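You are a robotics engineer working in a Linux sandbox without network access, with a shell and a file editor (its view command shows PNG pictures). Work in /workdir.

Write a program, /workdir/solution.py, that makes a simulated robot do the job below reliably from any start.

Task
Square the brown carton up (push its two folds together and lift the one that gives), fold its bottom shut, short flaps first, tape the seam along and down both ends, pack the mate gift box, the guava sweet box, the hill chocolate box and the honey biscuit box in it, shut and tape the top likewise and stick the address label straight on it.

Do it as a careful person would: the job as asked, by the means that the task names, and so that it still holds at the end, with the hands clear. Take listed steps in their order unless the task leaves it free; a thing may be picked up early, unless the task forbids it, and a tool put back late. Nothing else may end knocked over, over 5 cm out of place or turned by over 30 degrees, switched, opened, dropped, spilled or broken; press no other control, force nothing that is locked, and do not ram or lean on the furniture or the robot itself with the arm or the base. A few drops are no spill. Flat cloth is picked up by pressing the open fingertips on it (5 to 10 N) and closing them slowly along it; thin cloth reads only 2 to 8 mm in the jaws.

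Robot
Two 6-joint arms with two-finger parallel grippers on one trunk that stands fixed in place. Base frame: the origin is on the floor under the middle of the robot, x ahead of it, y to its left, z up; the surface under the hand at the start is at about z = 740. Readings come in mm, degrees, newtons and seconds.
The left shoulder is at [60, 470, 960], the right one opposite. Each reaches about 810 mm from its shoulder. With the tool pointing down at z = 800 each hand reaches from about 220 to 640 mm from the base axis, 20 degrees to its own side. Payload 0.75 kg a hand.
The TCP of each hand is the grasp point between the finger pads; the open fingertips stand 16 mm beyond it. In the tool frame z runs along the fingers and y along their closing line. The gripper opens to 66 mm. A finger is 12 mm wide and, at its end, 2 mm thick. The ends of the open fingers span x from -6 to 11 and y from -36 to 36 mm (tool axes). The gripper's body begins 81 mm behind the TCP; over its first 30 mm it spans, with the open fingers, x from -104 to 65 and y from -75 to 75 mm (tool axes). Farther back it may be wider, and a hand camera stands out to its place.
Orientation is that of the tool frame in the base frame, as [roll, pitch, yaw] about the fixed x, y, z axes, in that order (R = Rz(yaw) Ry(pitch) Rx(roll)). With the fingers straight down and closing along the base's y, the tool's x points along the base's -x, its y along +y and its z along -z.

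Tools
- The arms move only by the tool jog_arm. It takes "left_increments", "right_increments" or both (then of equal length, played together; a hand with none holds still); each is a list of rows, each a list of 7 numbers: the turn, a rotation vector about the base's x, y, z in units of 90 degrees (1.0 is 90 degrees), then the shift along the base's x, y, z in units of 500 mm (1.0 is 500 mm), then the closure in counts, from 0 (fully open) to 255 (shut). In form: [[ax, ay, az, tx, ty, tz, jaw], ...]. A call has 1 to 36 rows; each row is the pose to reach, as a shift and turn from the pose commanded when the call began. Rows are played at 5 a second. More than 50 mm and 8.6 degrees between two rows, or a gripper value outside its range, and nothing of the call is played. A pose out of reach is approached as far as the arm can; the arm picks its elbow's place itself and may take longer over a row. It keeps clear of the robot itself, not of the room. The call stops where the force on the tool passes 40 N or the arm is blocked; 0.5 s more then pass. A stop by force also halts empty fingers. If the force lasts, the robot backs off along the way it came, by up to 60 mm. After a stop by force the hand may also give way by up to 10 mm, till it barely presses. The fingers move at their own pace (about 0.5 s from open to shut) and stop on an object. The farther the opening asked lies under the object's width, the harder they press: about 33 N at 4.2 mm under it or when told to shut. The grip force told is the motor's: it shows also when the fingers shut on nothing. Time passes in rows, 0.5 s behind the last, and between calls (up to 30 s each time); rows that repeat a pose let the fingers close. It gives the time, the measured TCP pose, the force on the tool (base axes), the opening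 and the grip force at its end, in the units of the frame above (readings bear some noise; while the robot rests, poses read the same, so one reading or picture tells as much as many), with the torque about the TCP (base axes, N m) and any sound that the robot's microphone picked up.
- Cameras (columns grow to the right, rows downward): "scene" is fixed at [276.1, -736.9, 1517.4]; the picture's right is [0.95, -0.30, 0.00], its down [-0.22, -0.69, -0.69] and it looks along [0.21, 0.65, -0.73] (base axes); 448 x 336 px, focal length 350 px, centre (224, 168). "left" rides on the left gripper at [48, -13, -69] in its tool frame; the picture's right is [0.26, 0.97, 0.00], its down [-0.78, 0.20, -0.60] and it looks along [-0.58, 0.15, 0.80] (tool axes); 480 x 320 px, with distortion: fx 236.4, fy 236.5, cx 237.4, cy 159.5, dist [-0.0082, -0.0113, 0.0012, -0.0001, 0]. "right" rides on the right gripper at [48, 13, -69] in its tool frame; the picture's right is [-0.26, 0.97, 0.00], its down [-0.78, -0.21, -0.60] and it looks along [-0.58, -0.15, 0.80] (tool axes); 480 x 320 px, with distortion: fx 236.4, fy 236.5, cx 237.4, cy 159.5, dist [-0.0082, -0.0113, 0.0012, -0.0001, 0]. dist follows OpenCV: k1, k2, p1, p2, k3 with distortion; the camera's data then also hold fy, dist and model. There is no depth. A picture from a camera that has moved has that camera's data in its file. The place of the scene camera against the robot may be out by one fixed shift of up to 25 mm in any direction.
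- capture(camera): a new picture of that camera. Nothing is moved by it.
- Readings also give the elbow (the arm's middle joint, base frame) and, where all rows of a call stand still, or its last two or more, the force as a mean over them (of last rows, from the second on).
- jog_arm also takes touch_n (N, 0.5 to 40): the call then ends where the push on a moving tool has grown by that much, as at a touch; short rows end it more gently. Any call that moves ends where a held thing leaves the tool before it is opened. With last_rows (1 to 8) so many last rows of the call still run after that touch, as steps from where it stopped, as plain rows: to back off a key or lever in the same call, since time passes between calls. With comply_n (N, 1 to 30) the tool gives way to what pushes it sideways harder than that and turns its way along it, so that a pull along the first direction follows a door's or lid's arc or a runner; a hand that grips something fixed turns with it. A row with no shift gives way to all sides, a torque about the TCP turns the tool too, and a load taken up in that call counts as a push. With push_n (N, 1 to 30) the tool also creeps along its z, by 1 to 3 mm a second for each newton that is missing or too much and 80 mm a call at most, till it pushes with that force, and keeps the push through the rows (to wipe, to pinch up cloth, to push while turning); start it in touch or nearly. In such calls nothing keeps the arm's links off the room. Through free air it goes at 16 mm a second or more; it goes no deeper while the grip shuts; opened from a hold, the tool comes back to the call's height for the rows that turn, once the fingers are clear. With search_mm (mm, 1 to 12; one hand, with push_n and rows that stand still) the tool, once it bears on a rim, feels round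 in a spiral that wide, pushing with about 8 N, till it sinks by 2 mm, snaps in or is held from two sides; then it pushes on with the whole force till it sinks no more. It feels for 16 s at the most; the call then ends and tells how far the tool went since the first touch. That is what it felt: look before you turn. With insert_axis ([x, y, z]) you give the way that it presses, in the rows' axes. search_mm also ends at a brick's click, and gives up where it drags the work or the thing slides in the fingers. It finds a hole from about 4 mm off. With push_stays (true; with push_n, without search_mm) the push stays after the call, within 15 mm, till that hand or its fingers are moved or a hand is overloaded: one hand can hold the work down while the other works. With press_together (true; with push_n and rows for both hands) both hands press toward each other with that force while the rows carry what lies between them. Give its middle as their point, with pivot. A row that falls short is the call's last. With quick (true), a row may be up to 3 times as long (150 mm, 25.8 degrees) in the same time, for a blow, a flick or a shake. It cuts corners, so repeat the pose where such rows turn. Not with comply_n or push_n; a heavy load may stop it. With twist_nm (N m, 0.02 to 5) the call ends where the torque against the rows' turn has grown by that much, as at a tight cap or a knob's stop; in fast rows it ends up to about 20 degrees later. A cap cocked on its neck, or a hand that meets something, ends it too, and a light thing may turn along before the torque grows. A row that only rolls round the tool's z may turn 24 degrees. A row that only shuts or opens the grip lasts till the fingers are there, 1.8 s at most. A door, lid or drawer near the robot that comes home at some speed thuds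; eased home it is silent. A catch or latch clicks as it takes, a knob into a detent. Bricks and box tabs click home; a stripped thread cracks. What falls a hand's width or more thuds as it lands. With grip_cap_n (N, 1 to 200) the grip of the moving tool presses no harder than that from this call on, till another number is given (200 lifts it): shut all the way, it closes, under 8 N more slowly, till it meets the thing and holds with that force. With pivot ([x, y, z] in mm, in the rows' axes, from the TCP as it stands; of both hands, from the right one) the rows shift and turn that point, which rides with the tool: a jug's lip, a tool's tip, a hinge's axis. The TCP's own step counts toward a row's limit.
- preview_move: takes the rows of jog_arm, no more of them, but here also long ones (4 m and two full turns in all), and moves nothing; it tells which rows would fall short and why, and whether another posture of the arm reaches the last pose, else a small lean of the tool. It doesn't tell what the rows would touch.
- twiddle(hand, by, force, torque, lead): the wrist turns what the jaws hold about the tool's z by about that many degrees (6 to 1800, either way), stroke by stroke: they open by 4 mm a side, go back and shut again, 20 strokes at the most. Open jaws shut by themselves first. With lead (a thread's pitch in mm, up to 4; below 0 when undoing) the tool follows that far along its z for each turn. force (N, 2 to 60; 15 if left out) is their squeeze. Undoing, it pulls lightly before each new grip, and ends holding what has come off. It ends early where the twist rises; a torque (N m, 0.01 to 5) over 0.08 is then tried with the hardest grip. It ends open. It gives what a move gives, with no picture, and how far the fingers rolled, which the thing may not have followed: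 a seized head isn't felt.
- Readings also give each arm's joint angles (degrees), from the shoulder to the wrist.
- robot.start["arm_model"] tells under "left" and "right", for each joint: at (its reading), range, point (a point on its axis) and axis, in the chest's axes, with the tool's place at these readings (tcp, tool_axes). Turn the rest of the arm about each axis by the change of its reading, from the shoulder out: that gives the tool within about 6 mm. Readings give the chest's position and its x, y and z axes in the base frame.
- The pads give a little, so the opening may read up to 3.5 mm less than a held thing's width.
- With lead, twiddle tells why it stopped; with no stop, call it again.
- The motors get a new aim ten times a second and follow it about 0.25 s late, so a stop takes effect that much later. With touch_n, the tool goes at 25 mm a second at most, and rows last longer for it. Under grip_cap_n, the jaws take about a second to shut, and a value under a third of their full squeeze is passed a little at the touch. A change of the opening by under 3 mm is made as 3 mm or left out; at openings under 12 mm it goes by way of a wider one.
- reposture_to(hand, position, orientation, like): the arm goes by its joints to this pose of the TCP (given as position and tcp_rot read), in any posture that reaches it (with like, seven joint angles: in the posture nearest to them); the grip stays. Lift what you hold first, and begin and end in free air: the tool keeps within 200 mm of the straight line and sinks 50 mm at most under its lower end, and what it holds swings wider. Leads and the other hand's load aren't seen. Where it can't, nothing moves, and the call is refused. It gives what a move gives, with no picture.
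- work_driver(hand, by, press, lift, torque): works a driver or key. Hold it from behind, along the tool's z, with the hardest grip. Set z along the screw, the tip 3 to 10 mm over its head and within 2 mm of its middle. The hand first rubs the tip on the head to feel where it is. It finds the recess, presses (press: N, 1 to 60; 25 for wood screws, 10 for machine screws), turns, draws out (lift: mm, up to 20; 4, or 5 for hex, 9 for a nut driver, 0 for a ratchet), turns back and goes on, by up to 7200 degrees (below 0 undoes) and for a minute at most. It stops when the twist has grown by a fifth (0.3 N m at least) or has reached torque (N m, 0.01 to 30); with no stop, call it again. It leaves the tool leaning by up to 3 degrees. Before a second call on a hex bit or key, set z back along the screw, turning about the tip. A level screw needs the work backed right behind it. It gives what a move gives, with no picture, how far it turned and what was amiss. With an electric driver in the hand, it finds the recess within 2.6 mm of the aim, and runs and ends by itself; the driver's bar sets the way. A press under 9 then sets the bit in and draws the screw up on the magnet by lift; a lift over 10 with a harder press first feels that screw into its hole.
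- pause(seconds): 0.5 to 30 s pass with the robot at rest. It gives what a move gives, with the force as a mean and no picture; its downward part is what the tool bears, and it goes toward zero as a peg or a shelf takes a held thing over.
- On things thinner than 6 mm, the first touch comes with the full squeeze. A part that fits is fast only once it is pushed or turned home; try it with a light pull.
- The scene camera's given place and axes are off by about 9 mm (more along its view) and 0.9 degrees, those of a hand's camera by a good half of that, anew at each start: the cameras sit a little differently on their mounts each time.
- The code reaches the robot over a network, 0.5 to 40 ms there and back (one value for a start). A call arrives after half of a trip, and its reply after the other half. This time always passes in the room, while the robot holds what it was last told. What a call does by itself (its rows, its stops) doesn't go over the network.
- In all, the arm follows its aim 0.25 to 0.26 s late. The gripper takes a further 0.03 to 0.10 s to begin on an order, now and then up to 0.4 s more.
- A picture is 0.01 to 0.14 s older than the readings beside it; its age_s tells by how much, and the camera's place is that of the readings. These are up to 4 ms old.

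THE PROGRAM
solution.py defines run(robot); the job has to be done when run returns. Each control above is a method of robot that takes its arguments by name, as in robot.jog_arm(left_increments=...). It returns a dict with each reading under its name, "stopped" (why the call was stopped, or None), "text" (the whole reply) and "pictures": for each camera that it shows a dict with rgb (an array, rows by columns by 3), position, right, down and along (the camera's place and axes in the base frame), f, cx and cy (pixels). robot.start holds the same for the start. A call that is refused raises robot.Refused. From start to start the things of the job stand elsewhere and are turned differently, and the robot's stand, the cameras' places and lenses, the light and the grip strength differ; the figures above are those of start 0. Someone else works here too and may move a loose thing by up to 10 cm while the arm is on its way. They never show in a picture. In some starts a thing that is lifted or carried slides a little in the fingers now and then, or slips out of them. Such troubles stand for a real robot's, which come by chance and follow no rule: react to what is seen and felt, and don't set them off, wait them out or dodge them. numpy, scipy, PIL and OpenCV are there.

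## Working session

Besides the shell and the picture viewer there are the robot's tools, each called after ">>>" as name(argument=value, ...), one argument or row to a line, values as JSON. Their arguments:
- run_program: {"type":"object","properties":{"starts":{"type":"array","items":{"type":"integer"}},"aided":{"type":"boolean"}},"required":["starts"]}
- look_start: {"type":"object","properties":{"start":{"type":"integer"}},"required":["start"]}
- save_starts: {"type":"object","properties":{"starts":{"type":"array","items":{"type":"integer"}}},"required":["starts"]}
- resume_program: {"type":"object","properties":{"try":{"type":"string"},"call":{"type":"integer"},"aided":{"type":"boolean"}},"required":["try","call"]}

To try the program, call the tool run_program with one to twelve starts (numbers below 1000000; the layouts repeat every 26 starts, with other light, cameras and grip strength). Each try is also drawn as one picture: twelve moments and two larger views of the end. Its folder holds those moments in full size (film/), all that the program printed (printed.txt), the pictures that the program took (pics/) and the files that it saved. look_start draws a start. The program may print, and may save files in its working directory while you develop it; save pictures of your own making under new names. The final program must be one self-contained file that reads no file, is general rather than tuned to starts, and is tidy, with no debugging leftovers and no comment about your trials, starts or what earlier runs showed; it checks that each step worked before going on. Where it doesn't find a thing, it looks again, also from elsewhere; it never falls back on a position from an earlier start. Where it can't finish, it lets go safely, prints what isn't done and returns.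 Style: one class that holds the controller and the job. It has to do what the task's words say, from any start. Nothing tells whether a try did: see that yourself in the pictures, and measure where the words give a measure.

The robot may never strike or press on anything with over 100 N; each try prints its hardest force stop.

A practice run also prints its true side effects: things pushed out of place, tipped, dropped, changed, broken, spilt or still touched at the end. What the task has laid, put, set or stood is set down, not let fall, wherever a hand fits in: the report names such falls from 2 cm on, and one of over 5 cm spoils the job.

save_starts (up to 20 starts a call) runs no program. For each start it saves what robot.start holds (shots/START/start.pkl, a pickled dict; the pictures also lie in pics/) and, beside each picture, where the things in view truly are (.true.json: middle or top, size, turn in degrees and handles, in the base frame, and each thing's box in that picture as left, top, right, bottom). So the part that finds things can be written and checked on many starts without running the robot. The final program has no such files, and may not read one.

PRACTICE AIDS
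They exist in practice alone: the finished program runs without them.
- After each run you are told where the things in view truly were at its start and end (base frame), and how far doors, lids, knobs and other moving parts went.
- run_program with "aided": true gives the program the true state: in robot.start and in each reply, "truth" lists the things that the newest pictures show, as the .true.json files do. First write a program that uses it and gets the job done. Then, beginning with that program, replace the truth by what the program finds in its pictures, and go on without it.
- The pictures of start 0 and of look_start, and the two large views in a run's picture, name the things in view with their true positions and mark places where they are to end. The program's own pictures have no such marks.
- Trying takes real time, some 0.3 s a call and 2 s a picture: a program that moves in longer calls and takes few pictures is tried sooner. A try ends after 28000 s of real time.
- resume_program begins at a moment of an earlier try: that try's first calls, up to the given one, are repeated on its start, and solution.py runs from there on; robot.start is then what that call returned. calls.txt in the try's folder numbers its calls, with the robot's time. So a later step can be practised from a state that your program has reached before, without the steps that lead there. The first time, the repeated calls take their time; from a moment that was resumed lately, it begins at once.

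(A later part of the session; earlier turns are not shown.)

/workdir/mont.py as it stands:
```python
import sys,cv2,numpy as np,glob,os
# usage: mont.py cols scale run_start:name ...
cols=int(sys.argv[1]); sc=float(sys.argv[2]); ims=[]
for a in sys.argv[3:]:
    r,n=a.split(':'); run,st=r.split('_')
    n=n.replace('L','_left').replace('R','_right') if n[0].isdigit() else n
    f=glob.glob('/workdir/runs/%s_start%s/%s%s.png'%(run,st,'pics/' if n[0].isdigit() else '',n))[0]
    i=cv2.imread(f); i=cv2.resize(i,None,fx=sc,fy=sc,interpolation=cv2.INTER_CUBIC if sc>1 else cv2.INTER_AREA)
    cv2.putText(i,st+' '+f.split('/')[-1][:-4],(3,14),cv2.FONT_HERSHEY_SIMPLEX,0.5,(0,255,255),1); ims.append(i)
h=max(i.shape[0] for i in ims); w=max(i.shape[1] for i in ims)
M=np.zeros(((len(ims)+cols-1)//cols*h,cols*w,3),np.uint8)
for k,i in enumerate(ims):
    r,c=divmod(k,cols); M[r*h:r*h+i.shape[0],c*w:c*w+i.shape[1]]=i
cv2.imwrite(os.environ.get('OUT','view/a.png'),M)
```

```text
truly, at the start (base frame, mm): mate gift box middle [324.0, -43.0, 760.0], turned 24.0 degrees; brown carton inside top [431.0, -261.0, 828.0], turned -83.0 degrees; guava sweet box middle [347.0, 118.0, 757.0], turned 129.0 degrees; hill chocolate box middle [494.0, -44.0, 753.0], turned 0.0 degrees; honey biscuit box middle [519.0, 78.0, 760.0], turned -84.0 degrees; address label middle [623.0, -37.0, 815.0], turned -88.0 degrees; brown carton front bottom flap middle [382.0, -267.0, 742.0], turned to 0.0 degrees (shut 90.0, open 0.0); brown carton left bottom flap middle [382.0, -232.0, 749.0], turned to 0.0 degrees (shut 90.0, open 0.0); brown carton back bottom flap middle [404.0, -436.0, 752.0], turned to 0.0 degrees (shut 90.0, open 0.0); brown carton left wall middle [471.0, -221.0, 749.0], turned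 to 2.0 degrees (shut 90.0, open 0.0); brown carton back wall middle [497.0, -424.0, 752.0], turned to 178.0 degrees (shut 90.0, open 0.0); brown carton right bottom flap middle [412.0, -470.0, 745.0], turned to -0.0 degrees (shut 90.0, open 0.0); brown carton right wall middle [501.0, -459.0, 745.0], turned to 2.0 degrees (shut 90.0, open 0.0); brown carton left top flap middle [560.0, -209.0, 749.0], turned to 0.0 degrees (shut 90.0, open 0.0); brown carton front top flap middle [569.0, -244.0, 742.0], turned to 0.0 degrees (shut 90.0, open 0.0); brown carton back top flap middle [590.0, -412.0, 752.0], turned to 0.0 degrees (shut 90.0, open 0.0)
truly, at the end (base frame, mm): brown carton middle [436.0, -10.0, 792.0], turned -22.0 degrees; address label middle [421.0, -48.0, 845.0], turned -112.0 degrees; brown carton back top flap middle [392.0, -133.0, 843.0], turned to 90.2 degrees (shut 90.0, open 0.0); brown carton back wall middle [376.0, -173.0, 792.0], turned to 92.3 degrees (shut 90.0, open 0.0); brown carton right top flap middle [478.0, -123.0, 839.0], turned to 89.9 degrees (shut 90.0, open 0.0); brown carton left top flap middle [334.0, -60.0, 839.0], turned to 89.9 degrees (shut 90.0, open 0.0); brown carton front top flap middle [419.0, -50.0, 843.0], turned to 90.2 degrees (shut 90.0, open 0.0); brown carton left wall middle [293.0, -45.0, 792.0], turned to 87.7 degrees (shut 90.0, open 0.0); brown carton right wall middle [518.0, -138.0, 792.0], turned to 87.7 degrees (shut 90.0, open 0.0)
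truly, parts that move: brown carton front bottom flap turns from 90 (shut) to 0 (open) degrees: 0 at the start, -5.3 to 90.2 on the way, 90 at the end; brown carton left bottom flap turns from 90 (shut) to 0 (open) degrees: 0 at the start, 0 to 102.1 on the way, 89.7 at the end; brown carton back bottom flap turns from 90 (shut) to 0 (open) degrees: 0 at the start, -4.7 to 90.3 on the way, 90 at the end; brown carton left wall turns from 90 (shut) to 0 (open) degrees: 2 at the start, 2 to 135 on the way, 87.7 at the end; brown carton back wall turns from 90 (shut) to 0 (open) degrees: 178 at the start, 45 to 178 on the way, 92.3 at the end; brown carton right bottom flap turns from 90 (shut) to 0 (open) degrees: -0 at the start, -0.1 to 104.4 on the way, 89.7 at the end; brown carton right wall turns from 90 (shut) to 0 (open) degrees: 2 at the start, 2 to 135 on the way, 87.7 at the end; brown carton left top flap turns from 90 (shut) to 0 (open) degrees: 0 at the start, -1.3 to 102 on the way, 89.9 at the end
The carton is packed, taped and labelled.

start 134: the program ran to its end; ended at 701 s after 427 calls; force stops 0; side effects: none; picture: runs/135_start134/film.png
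truly, at the start (base frame, mm): brown carton middle [335.0, -196.0, 742.0], turned -101.0 degrees; mate gift box middle [294.0, 30.0, 760.0], turned 0.0 degrees; brown carton inside top [292.0, -187.0, 828.0], turned -101.0 degrees; guava sweet box middle [277.0, 142.0, 757.0], turned -92.0 degrees; hill chocolate box middle [454.0, 35.0, 753.0], turned 64.0 degrees; honey biscuit box middle [406.0, 173.0, 760.0], turned -2.0 degrees; address label middle [565.0, 43.0, 815.0], turned -102.0 degrees; brown carton left wall middle [342.0, -161.0, 749.0], turned to 2.0 degrees (shut 90.0, open 0.0); brown carton left bottom flap middle [254.0, -143.0, 749.0], turned to 0.0 degrees (shut 90.0, open 0.0); brown carton front bottom flap middle [243.0, -177.0, 742.0], turned to 0.0 degrees (shut 90.0, open 0.0); brown carton left top flap middle [431.0, -179.0, 749.0], turned to 0.0 degrees (shut 90.0, open 0.0); brown carton front top flap middle [428.0, -214.0, 742.0], turned to 0.0 degrees (shut 90.0, open 0.0); brown carton back wall middle [302.0, -362.0, 752.0], turned to 178.0 degrees (shut 90.0, open 0.0); brown carton back bottom flap middle [210.0, -344.0, 752.0], turned to 0.0 degrees (shut 90.0, open 0.0); brown carton back top flap middle [394.0, -381.0, 752.0], turned to 0.0 degrees (shut 90.0, open 0.0); brown carton right wall middle [295.0, -397.0, 745.0], turned to 2.0 degrees (shut 90.0, open 0.0)
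truly, at the end (base frame, mm): brown carton middle [405.0, -1.0, 792.0], turned -20.0 degrees; address label middle [395.0, -33.0, 845.0], turned -112.0 degrees; brown carton back top flap middle [365.0, -126.0, 843.0], turned to 90.2 degrees (shut 90.0, open 0.0); brown carton back wall middle [350.0, -166.0, 792.0], turned to 92.2 degrees (shut 90.0, open 0.0); brown carton right top flap middle [451.0, -113.0, 839.0], turned to 89.9 degrees (shut 90.0, open 0.0); brown carton front top flap middle [390.0, -42.0, 844.0], turned to 89.4 degrees (shut 90.0, open 0.0); brown carton left top flap middle [304.0, -55.0, 839.0], turned to 89.9 degrees (shut 90.0, open 0.0); brown carton left wall middle [263.0, -42.0, 792.0], turned to 87.8 degrees (shut 90.0, open 0.0); brown carton right wall middle [492.0, -126.0, 792.0], turned to 87.8 degrees (shut 90.0, open 0.0); leaflet middle [654.0, -263.0, 873.0], turned -93.0 degrees
truly, parts that move: brown carton left wall turns from 90 (shut) to 0 (open) degrees: 2 at the start, 2 to 135 on the way, 87.8 at the end; brown carton left bottom flap turns from 90 (shut) to 0 (open) degrees: 0 at the start, 0 to 106.8 on the way, 89.7 at the end; brown carton front bottom flap turns from 90 (shut) to 0 (open) degrees: 0 at the start, -4.5 to 90.3 on the way, 90 at the end; brown carton left top flap turns from 90 (shut) to 0 (open) degrees: 0 at the start, 0 to 100.1 on the way, 89.9 at the end; brown carton front top flap turns from 90 (shut) to 0 (open) degrees: 0 at the start, -4 to 89.4 on the way, 89.4 at the end; brown carton back wall turns from 90 (shut) to 0 (open) degrees: 178 at the start, 45 to 178 on the way, 92.2 at the end; brown carton back bottom flap turns from 90 (shut) to 0 (open) degrees: 0 at the start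, -3.9 to 90.3 on the way, 90 at the end; brown carton back top flap turns from 90 (shut) to 0 (open) degrees: 0 at the start, 0 to 90.3 on the way, 90.2 at the end
The carton is packed, taped and labelled.
```

```bash
cd /workdir; python seq.py 135 123 124 125 126 127 128 129 130 131 132 133 134; head -3 runs/135_start123/calls.txt | cut -c1-300; tail -3 runs/135_start123/calls.txt | cut -c1-300
```

```text
123 L L L L R L R L R L R L R L R R 159L:s L 175L:s 192L:bot L R 204R:fbot L R L L L L L R L R R 332L:S L 346L:S 360L:top L R R 382L:S L L R R 409L:S L L R R 434L:S L L R R 460L:S L L R
124 L L R L R L R L R L R L R R R 144L:s L 159L:s 174L:bot L R 186R:fbot L R L L L L L R L R R 314L:S L 328L:S 342L:top L R 354R:ftop L R L R
125 L L L R L R L L R L R L R L R L R R 164L:s L 179L:s 194L:bot L R 206R:fbot L R L L L L L R L R R 332L:S L 346L:S 359L:top L R 371R:ftop L R L R
126 L L L R L R L L R L R L R L R L R R 158L:s L 173L:s 176L:s 191L:bot L R 203R:fbot L R L L L L L R L R R 330L:S L 344L:S 357L:top L R 369R:ftop L R L R
127 L L L R L R L R L R L R L R R 134L:s L 149L:s 166L:bot L R 179R:fbot L R L L 243L:top L L R L R R 308L:S L 322L:S 337L:top L R 348R:ftop L R L R
128 L L L L R L R L L R L R L R L R L R R 156L:s L 171L:s 174L:s 189L:bot L R 201R:fbot L R L L L L L L R L R R 328L:S L 342L:S 355L:top L R 367R:ftop L R L R
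129 L L L R L L R L R L R L R L R L R R 168L:s L 184L:s 187L:s 201L:bot L R 213R:fbot L R L L L L L R L R R 337L:S L 351L:S 364L:top L R 375R:ftop L R L R
130 L L L R L R L R L R L R L R R 147L:s L 162L:s 165L:s 179L:bot L R 191R:fbot L R L L L L L L R L R R 323L:S L 337L:S 350L:top L R 362R:ftop L R L R
131 L L L L L R L R L L R L R L R L R L R R R 178L:s L 193L:s 196L:s 211L:bot L R 223R:fbot L R L L L L L R L R R L R R R R 380L:S L 394L:S 408L:top L R 420R:ftop L R L R
132 L L L L R L R L L R L R L R L R L R R 166L:s L 181L:s 198L:bot L R 210R:fbot L R L L L L L R L R R 333L:S L 347L:S 361L:top L R 373R:ftop L R L R
133 L L L L R L L R L R L R L R L R L R L R R 178L:s L 194L:s 212L:bot L R 224R:fbot L R L L L L L R L R R 351L:S L 365L:S 380L:top L R 392R:ftop L R L R
134 L L L L L L R L R L L R L R L R L R L R R R 181L:s L 197L:s L R L R R 242L:s L 256L:s 269L:bot L R 281R:fbot L R L L L L L R L R R 406L:S L 420L:S 434L:top L R 445R:ftop L R L R
1 1.4 s jog_arm
2 1.4 s capture
3 1.6 s capture
426 711.1 s jog_arm
427 711.9 s jog_arm
428 713.2 s jog_arm
```

View /workdir/view/all.png

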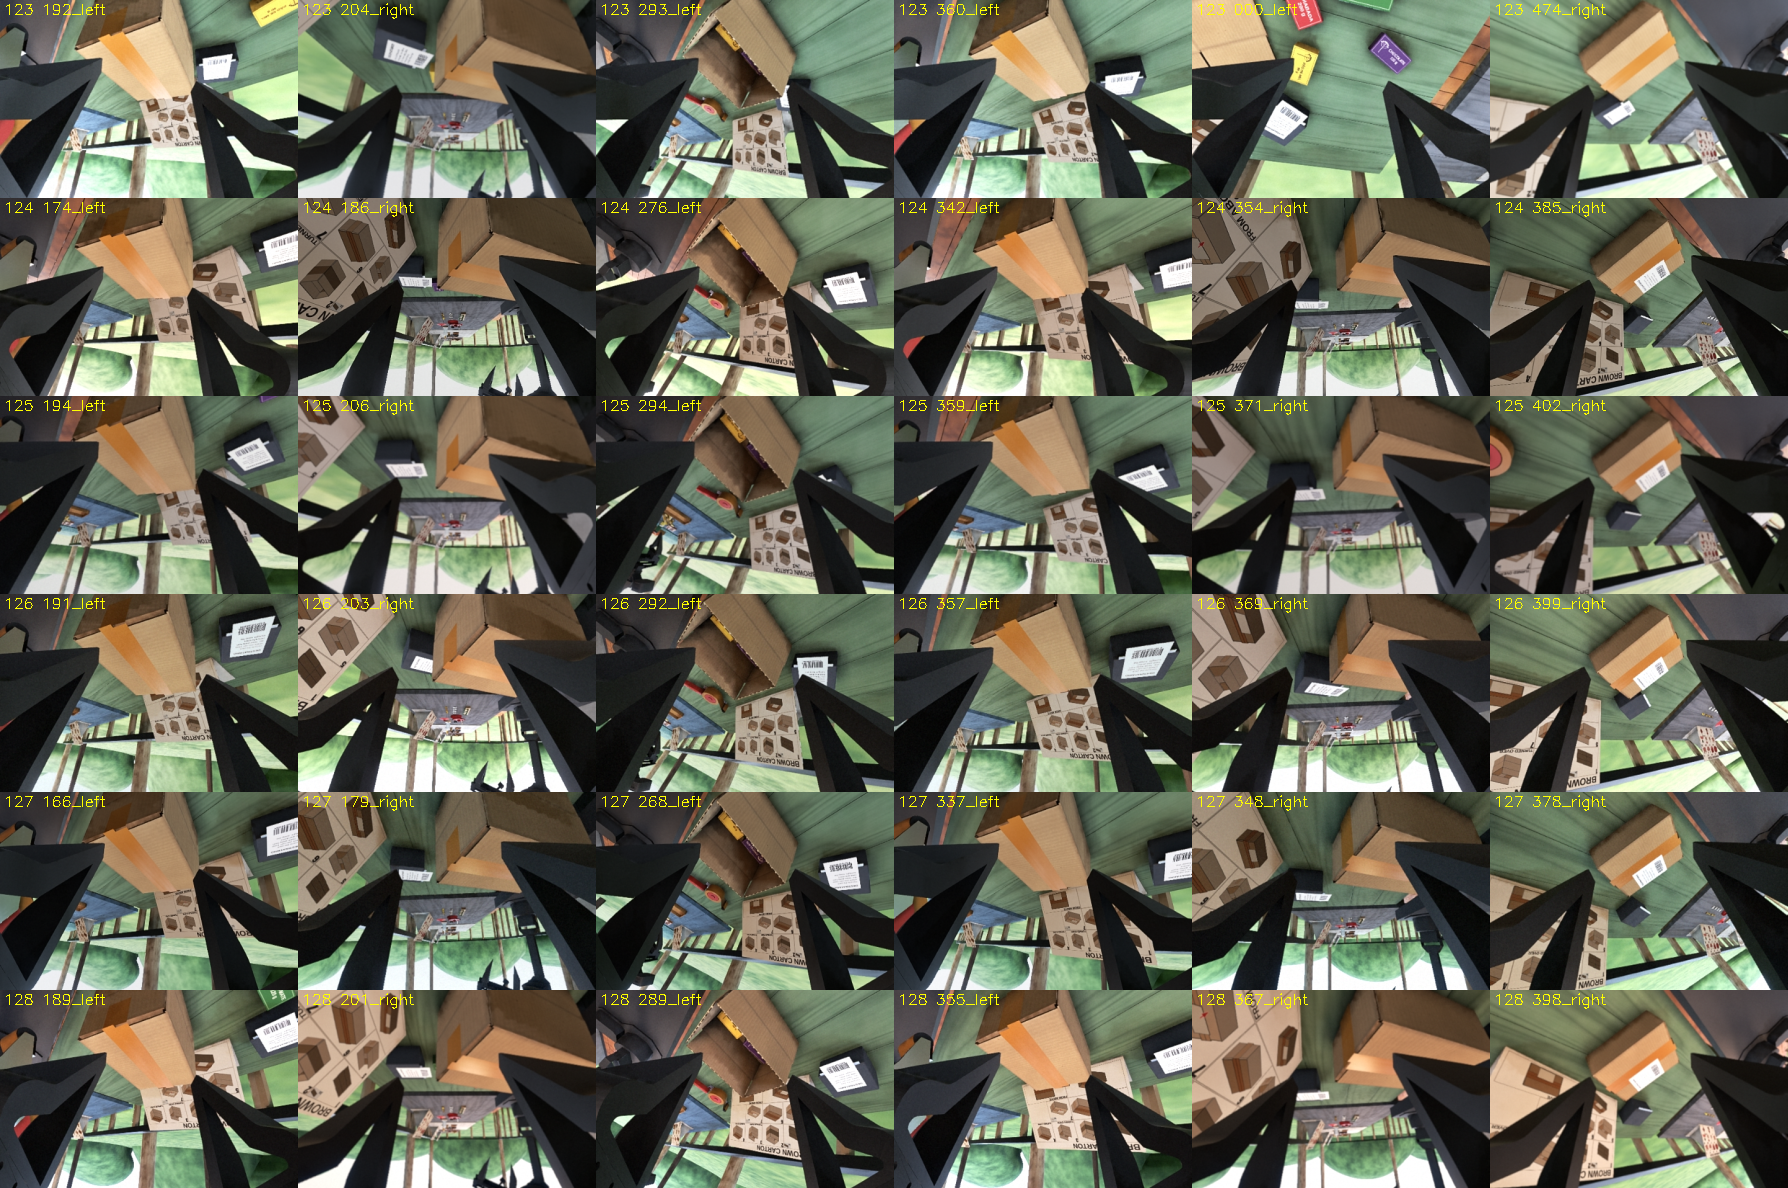

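View /workdir/view/all2.png

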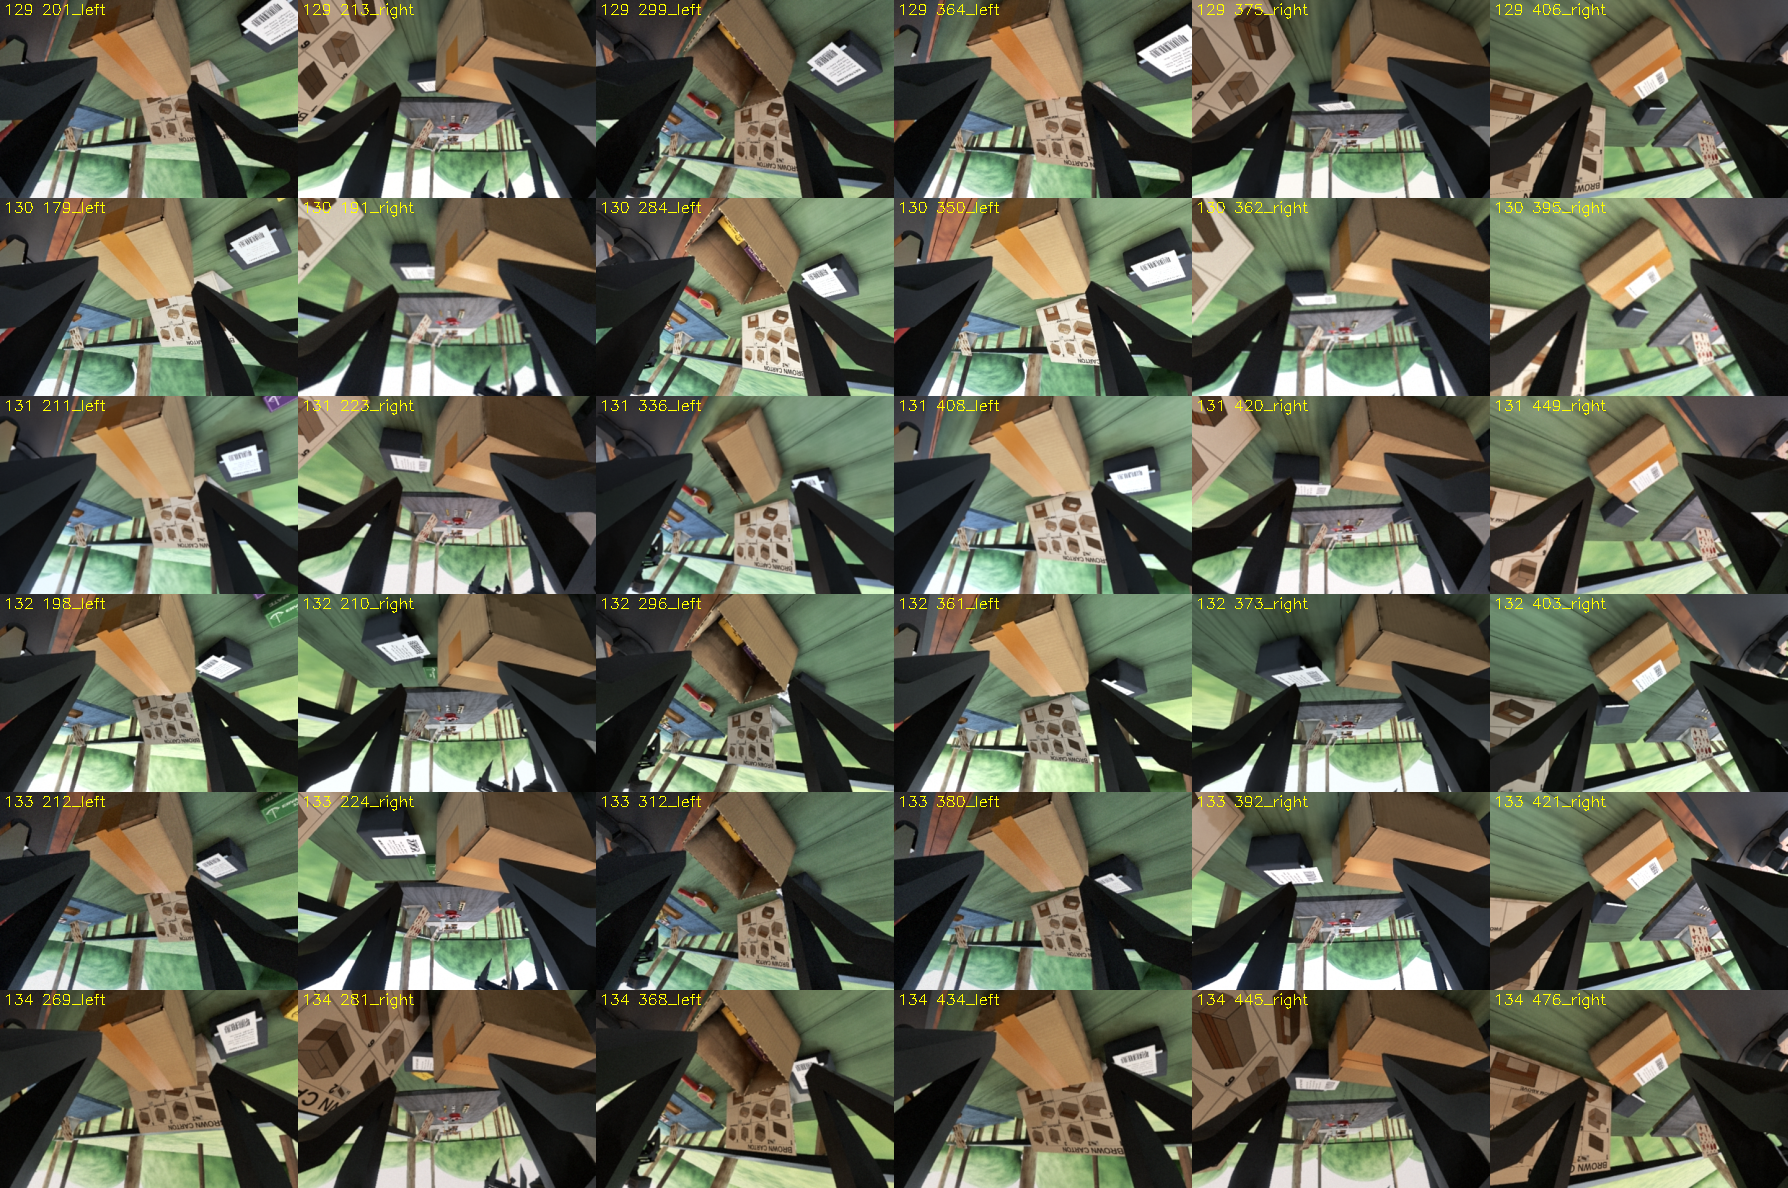

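```bash
cd /workdir; ls runs/135_start123/pics | grep png | awk -F_ '$1>=330' | grep -v scene | tr '\n' ' '; L=$(ls runs/135_start123/pics | grep left.png | awk -F_ '$1>=330 {print "135_123:"$1"L"}' | head -12 | tr '\n' ' '); OUT=view/x.png python mont.py 4 1 $L; sed -n 336,385p runs/135_start123/calls.txt | awk '{printf "%s:%s:%s ",$1,$2,substr($4,1,1)}'
```

```text
332_left.png 335_left.png 346_left.png 360_left.png 369_left.png 370_right.png 373_right.png 382_left.png 385_left.png 395_left.png 396_right.png 399_right.png 409_left.png 412_left.png 422_left.png 423_right.png 426_right.png 434_left.png 437_left.png 447_left.png 448_right.png 451_right.png 460_left.png 464_left.png 473_left.png 474_right.png 336:547.8:j 337:549.0:j 338:549.0:c 339:551.9:j 340:553.9:j 341:553.9:c 342:555.2:j 343:563.1:j 344:564.0:j 345:565.0:j 346:567.1:j 347:568.1:j 348:569.4:j 349:573.0:j 350:573.0:c 351:573.2:c 352:574.3:j 353:577.9:j 354:577.9:c 355:579.5:j 356:580.2:j 357:581.4:j 358:582.3:j 359:584.6:j 360:585.4:j 361:593.3:j 362:594.4:j 363:594.5:c 364:597.4:j 365:599.4:j 366:599.4:c 367:600.7:j 368:608.6:j 369:609.6:j 370:610.5:j 371:612.6:j 372:613.6:j 373:614.9:j 374:618.5:j 375:618.6:c 376:618.7:c 377:619.9:j 378:623.5:j 379:623.6:c 380:625.2:j 381:626.3:j 382:627.3:j 383:629.7:j 384:630.5:j 385:638.4:j 
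```

View /workdir/view/x.png

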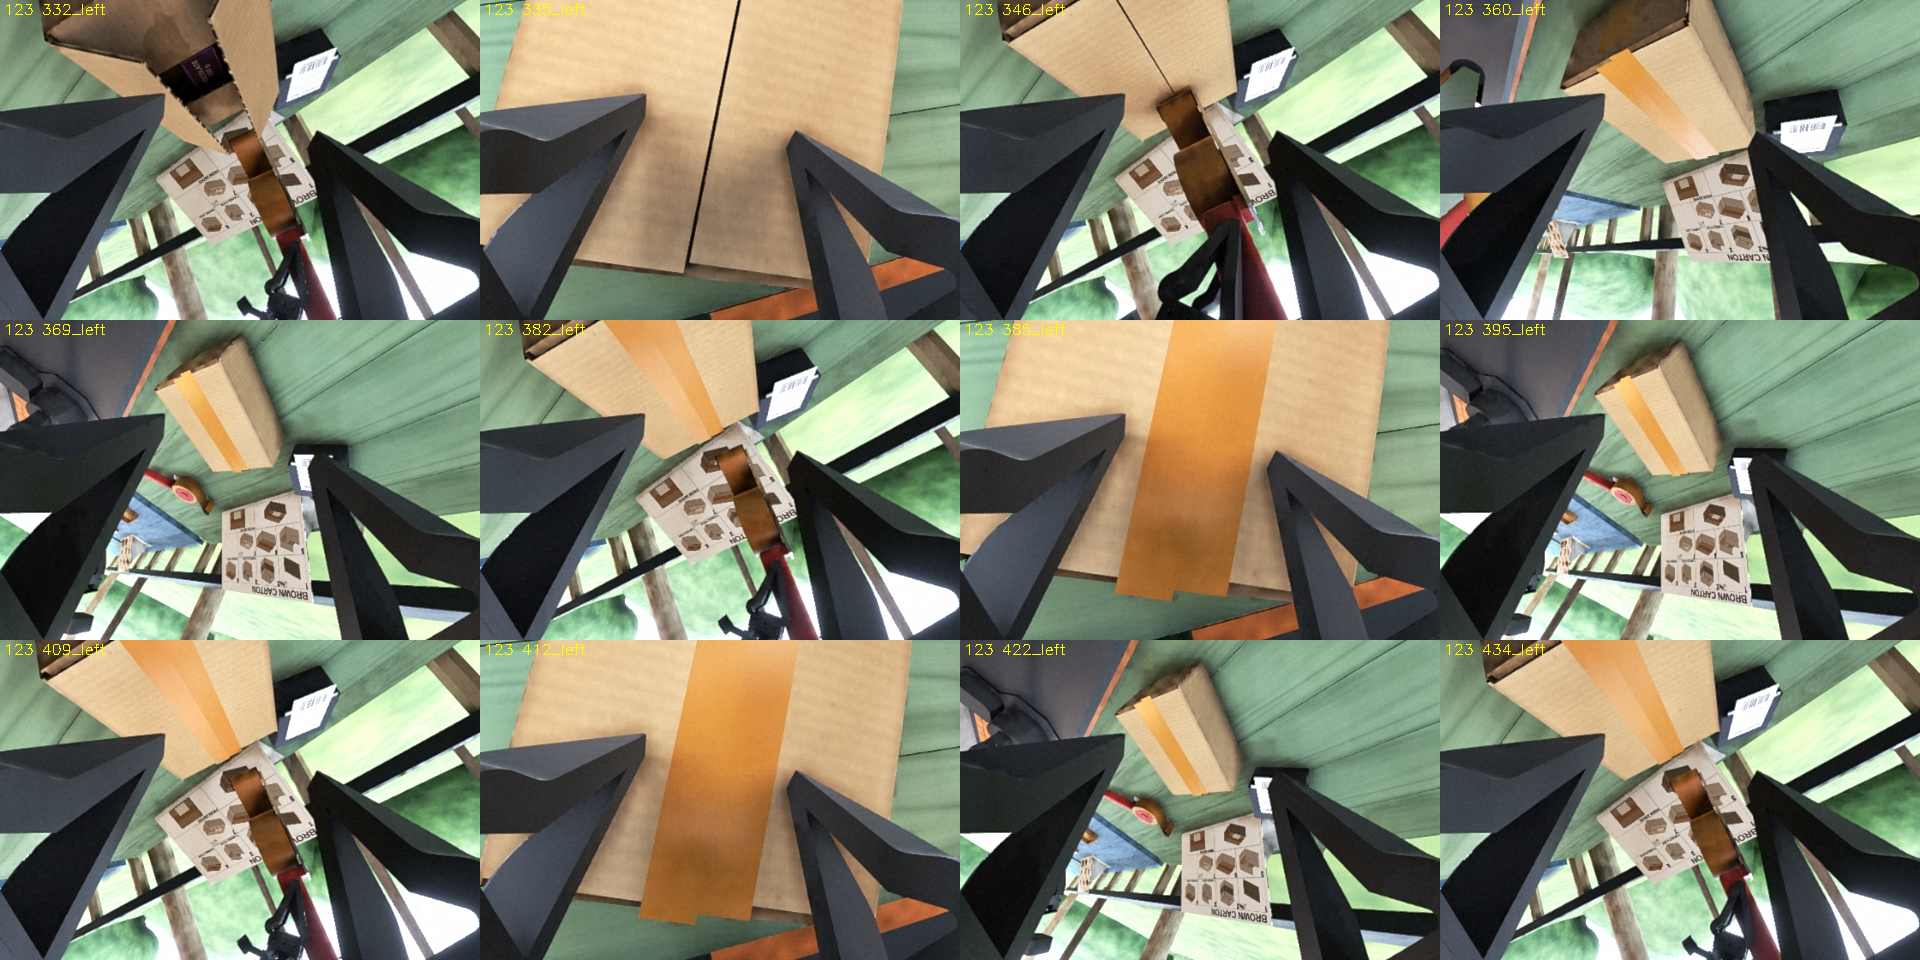

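```bash
cd /workdir; python - <<'EOF'
import cv2,numpy as np
im=cv2.imread('runs/135_start123/pics/360_left.png')
cv2.imwrite('view/x.png',cv2.resize(np.uint8(np.clip(im[:110,100:290]*2.2,0,255)),None,fx=5,fy=5,interpolation=cv2.INTER_CUBIC))
L=np.log(cv2.GaussianBlur(im[...,::-1].astype(float),(0,0),1)+8)
for y in (10,20,30,40,48):
    print(y,' '.join('%d:%.2f/%.2f'%(x,L[y,x,0],L[y,x,0]-L[y,x,2]) for x in range(140,250,10)))
im=cv2.imread('runs/135_start123/pics/385_left.png')[...,::-1]
for x in (120,200,240,280,340): print(x,im[60,x],im[120,x])
EOF
grep -n "TINTS = " -A6 job.py; grep -n "def see_carton" -A26 job.py
```

```text
10 140:4.53/0.14 150:4.27/0.23 160:3.87/0.25 170:4.25/0.61 180:4.44/0.71 190:4.50/0.70 200:4.46/0.50 210:4.50/0.46 220:4.47/0.48 230:4.44/0.50 240:4.38/0.51
20 140:4.43/0.19 150:3.91/0.29 160:4.22/0.53 170:4.51/0.75 180:4.53/0.80 190:4.67/0.85 200:4.52/0.47 210:4.50/0.46 220:4.53/0.48 230:4.46/0.46 240:4.82/0.47
30 140:4.21/0.34 150:4.34/0.50 160:4.48/0.50 170:4.59/0.89 180:4.60/0.89 190:4.59/0.81 200:4.50/0.46 210:4.47/0.48 220:4.68/0.55 230:4.80/0.53 240:5.19/0.33
40 140:4.39/0.49 150:4.49/0.48 160:4.56/0.61 170:4.63/0.90 180:4.52/0.76 190:4.52/0.47 200:4.59/0.54 210:4.76/0.55 220:5.34/0.29 230:5.44/0.33 240:5.45/0.34
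48 140:4.45/0.51 150:4.47/0.51 160:4.57/0.91 170:4.54/0.56 180:4.40/0.62 190:4.84/0.60 200:4.92/0.37 210:5.47/0.34 220:5.45/0.34 230:5.44/0.36 240:5.44/0.35
120 [244 215 169] [50 50 49]
200 [245 197 133] [208 129  59]
240 [241 167  81] [228 148  66]
280 [228 154  75] [219 140  61]
340 [224 189 142] [216 180 135]
50:TINTS = [('table', 0, 0), ('table', .07, -.09), ('table', -.05, .07), ('grey', .17, .22), ('grey', .1, .36),
51-         ('green', -.27, -.2), ('red', 1.1, .27), ('red', .75, .27), ('purple', .48, .68),
52-         ('yellow', .3, -.5), ('yellow', .5, -.7), ('card', .38, -.06), ('card', .53, -.2),
53-         ('orange', .8, -.15), ('orange', .8, -.55)]
54-
55-
56-def vec(*parts):
1295:    def see_carton(self, views, *flaps):
1296-        """Finds the standing carton, with its flaps near one of the given sets of angles, or as they were."""
1297-        c = self.carton
1298-        guesses = [(*c.place, c.shear, *angles) for angles in flaps or [c.flaps]]
1299-        self.note_carton(c.rim, self.find_card(views, lambda *v: carton_shape(c.rim, *v), guesses,
1300-                                               (8, 8, 2, 0, 0, 0, 0, 0), (30, 30, 10, 8, 8, 8, 8, 8)))
1301-
1302-    def frame(self, place=None):
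1303-        """The middle of the carton's rim, and its axes along and across."""
1304-        x, y, yaw = self.carton.place if place is None else place
1305-        return vec(x, y, self.carton.rim), heading(yaw + 90), heading(yaw)
1306-
1307-    def carton_gap(self, place):
1308-        """How far the carton that stands at a place is from what else stands there, such as the label on its feeder."""
1309-        points = np.array([turn(Z * place[2]) @ vec(a, b, 0) for a in np.linspace(-89, 89, 9) for b in np.linspace(-124, 124, 11)])
1310-        return clearance(points + (*place[:2], TABLE + LABEL_HEIGHT), self.blocks('table', 'carton', *BOXES))
1311-
1312-    def spot_near(self, spot):
1313-        """A place for the standing carton, drawn back from `spot` as far as the label's feeder demands."""
1314-        return min((vec(*spot) - (x, y, 0) for x in (0, 7, 14, 21) for y in (0, 10, 20)),
1315-                   key=lambda place: norm(place - spot) + 4 * max(0, 18 - self.carton_gap(place)))
1316-
1317-    def way_to(self, spot):
1318-        """Four places by which the carton is slid to a spot: straight, or if it would brush the label, first back and aside."""
1319-        def gap(way):
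1320-            return min(8, *(self.carton_gap(place) for a, b in zip((start, *way), way) for place in ((a + b) / 2, b)))
1321-
```

View /workdir/view/x.png

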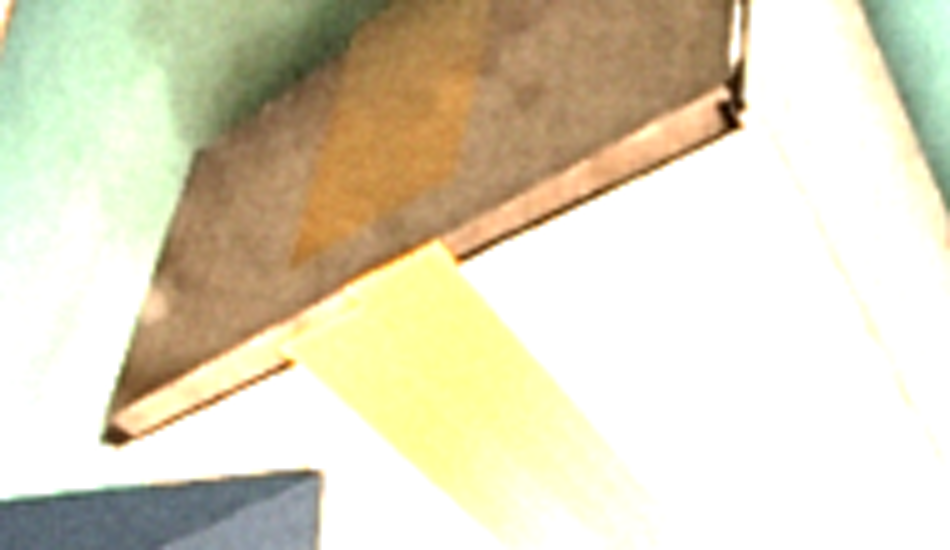

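```bash
cd /workdir; python - <<'EOF'
import cv2,numpy as np
T={123:360,124:342,125:359,126:357,127:337,128:355,129:364,130:350,131:408,132:361,133:380,134:434}
F={124:354,125:371,126:369,127:348,128:367,129:375,130:362,131:420,132:373,133:392,134:445}
def crop(f,x0,x1,y0,y1,s,ref):
    im=cv2.imread(f)[y0:y1,x0:x1].astype(float)
    im=255*(im/255)**.6
    g=im.mean(2,keepdims=True); im=np.uint8(np.clip(g+(im-g)*1.8,0,255))
    im=cv2.resize(im,(450,300),interpolation=cv2.INTER_CUBIC); cv2.putText(im,str(s),(5,290),0,.8,(255,0,0),2); return im
a=[crop('runs/135_start%d/pics/%03d_left.png'%(s,n),110,260,0,100,s,0) for s,n in T.items()]
cv2.imwrite('view/x.png',np.vstack([np.hstack(a[i:i+4]) for i in (0,4,8)]))
a=[crop('runs/135_start%d/pics/%03d_right.png'%(s,n),190,430,0,160,s,0) for s,n in F.items()]; a.append(a[0]*0)
cv2.imwrite('view/y.png',np.vstack([np.hstack(a[i:i+4]) for i in (0,4,8)]))
EOF
grep -n "masks" job.py | head -20; grep -n "def view_of" -A32 job.py
```

```text
606:        masks = {name: (np.array(names) == name)[nearest].astype(np.float32) for name in set(names)}
607:        masks['white'] = masks['grey'] * (smooth.min(2) > 150)
608:        masks['hidden'] = cv2.morphologyEx(masks['grey'] - masks['white'], cv2.MORPH_OPEN, np.ones((4, 4)))
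610:            solid = cv2.medianBlur(masks[name], 3)
611:            masks[name] = cv2.morphologyEx(solid, cv2.MORPH_CLOSE, cv2.getStructuringElement(cv2.MORPH_ELLIPSE, (size, size)))
615:        masks['unclear'] = np.maximum(masks['hidden'], floor)  # the floor has the colour of card
616:        view.masks = masks
638:            seen = sample(1 - view.masks['hidden'] * (.7 if colour == 'white' else 1), pixels)
640:            votes, weights = votes + seen * (2 * sample(view.masks[colour], pixels) - 1), weights + seen
659:        charts = [cv2.resize((2 * v.masks['card'] - 1) * (1 - v.masks['unclear']), None, fx=.25, fy=.25, interpolation=cv2.INTER_AREA)
684:        total = np.cumsum(sample(view.masks[colour], lines), 1)
690:        shown = 1 - view.masks['unclear' if colour == 'card' else 'hidden'] * (colour != 'white')
1652:        shut = np.max([view.masks[colour] for colour in ('card', 'orange', 'red', 'white')], 0)  # also bright or shaded tape
584:    def view_of(self, hand, shot, joints, pose):
585-        lens = np.array([[shot['f'], 0, shot['cx']], [0, shot.get('fy', shot['f']), shot['cy']], [0, 0, 1]])
586-        rgb = cv2.undistort(shot['rgb'], lens, vec(*shot.get('dist', [0] * 5))).astype(np.float32)
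587-        view = SimpleNamespace(hand=hand, lens=lens, rgb=rgb, joints=joints, eye=vec(*shot['position']),
588-                               axes=np.column_stack([shot['right'], shot['down'], shot['along']]))
589-        fingers = np.zeros(rgb.shape[:2], np.uint8)
590-        for side in (-1, 1):
591-            corners = [vec(x * (8 + .325 * d), side * (pose[2] / 2 - 2 + y * (6 + .46 * d)), FINGERTIP + 2 - d)
592-                       for d in (0, 72) for x in (-1, 1) for y in (0, 1)]
593-            pixels = self.project(view, corners @ pose[1].T + pose[0], np.zeros(15))
594-            cv2.fillConvexPoly(fingers, cv2.convexHull(pixels.astype(np.int32)), 1)
595-        scene = rgb[..., 1][(fingers == 0) & (rgb.min(2) < 190)]
596-        smooth = cv2.GaussianBlur(rgb, (0, 0), .7) * np.float32(np.clip(105 / np.median(scene), 1, 2.5))
597-        light = np.log(smooth + 8)
598-        tint = light[..., ::2] - light[..., 1:2]
599-        table = (np.abs(tint - self.table_tint[hand]).max(2) < .13) & (tint.max(2) < -.06) & (smooth[..., 1] > 50)
600-        if table.mean() > .05:
601-            self.table_tint[hand] = np.median(tint[table], 0)
602-        tint = tint - self.table_tint[hand].astype(np.float32)
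603-        nearest = np.argmin([(tint[..., 0] - r) ** 2 + (tint[..., 1] - b) ** 2 for _, r, b in TINTS], 0)
604-        names = [name for name, _, _ in TINTS]
605-        nearest[(smooth.max(2) < 13) | (fingers > 0) & (smooth.max(2) < 90)] = names.index('grey')
606-        masks = {name: (np.array(names) == name)[nearest].astype(np.float32) for name in set(names)}
607-        masks['white'] = masks['grey'] * (smooth.min(2) > 150)
608-        masks['hidden'] = cv2.morphologyEx(masks['grey'] - masks['white'], cv2.MORPH_OPEN, np.ones((4, 4)))
609-        for name, size in ('card', 5), ('white', 7), ('red', 7), ('purple', 7), ('yellow', 7), ('green', 11):
610-            solid = cv2.medianBlur(masks[name], 3)
611-            masks[name] = cv2.morphologyEx(solid, cv2.MORPH_CLOSE, cv2.getStructuringElement(cv2.MORPH_ELLIPSE, (size, size)))
612-        eye, frame = self.camera(view)
613-        rays = np.dstack([*np.mgrid[:rgb.shape[0], :rgb.shape[1]][::-1], np.ones(rgb.shape[:2])]) @ (frame @ np.linalg.inv(lens)).T
614-        floor = (eye[0] - TABLE_EDGE) * rays[..., 2] > (eye[2] - TABLE) * rays[..., 0]
615-        masks['unclear'] = np.maximum(masks['hidden'], floor)  # the floor has the colour of card
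616-        view.masks = masks
```

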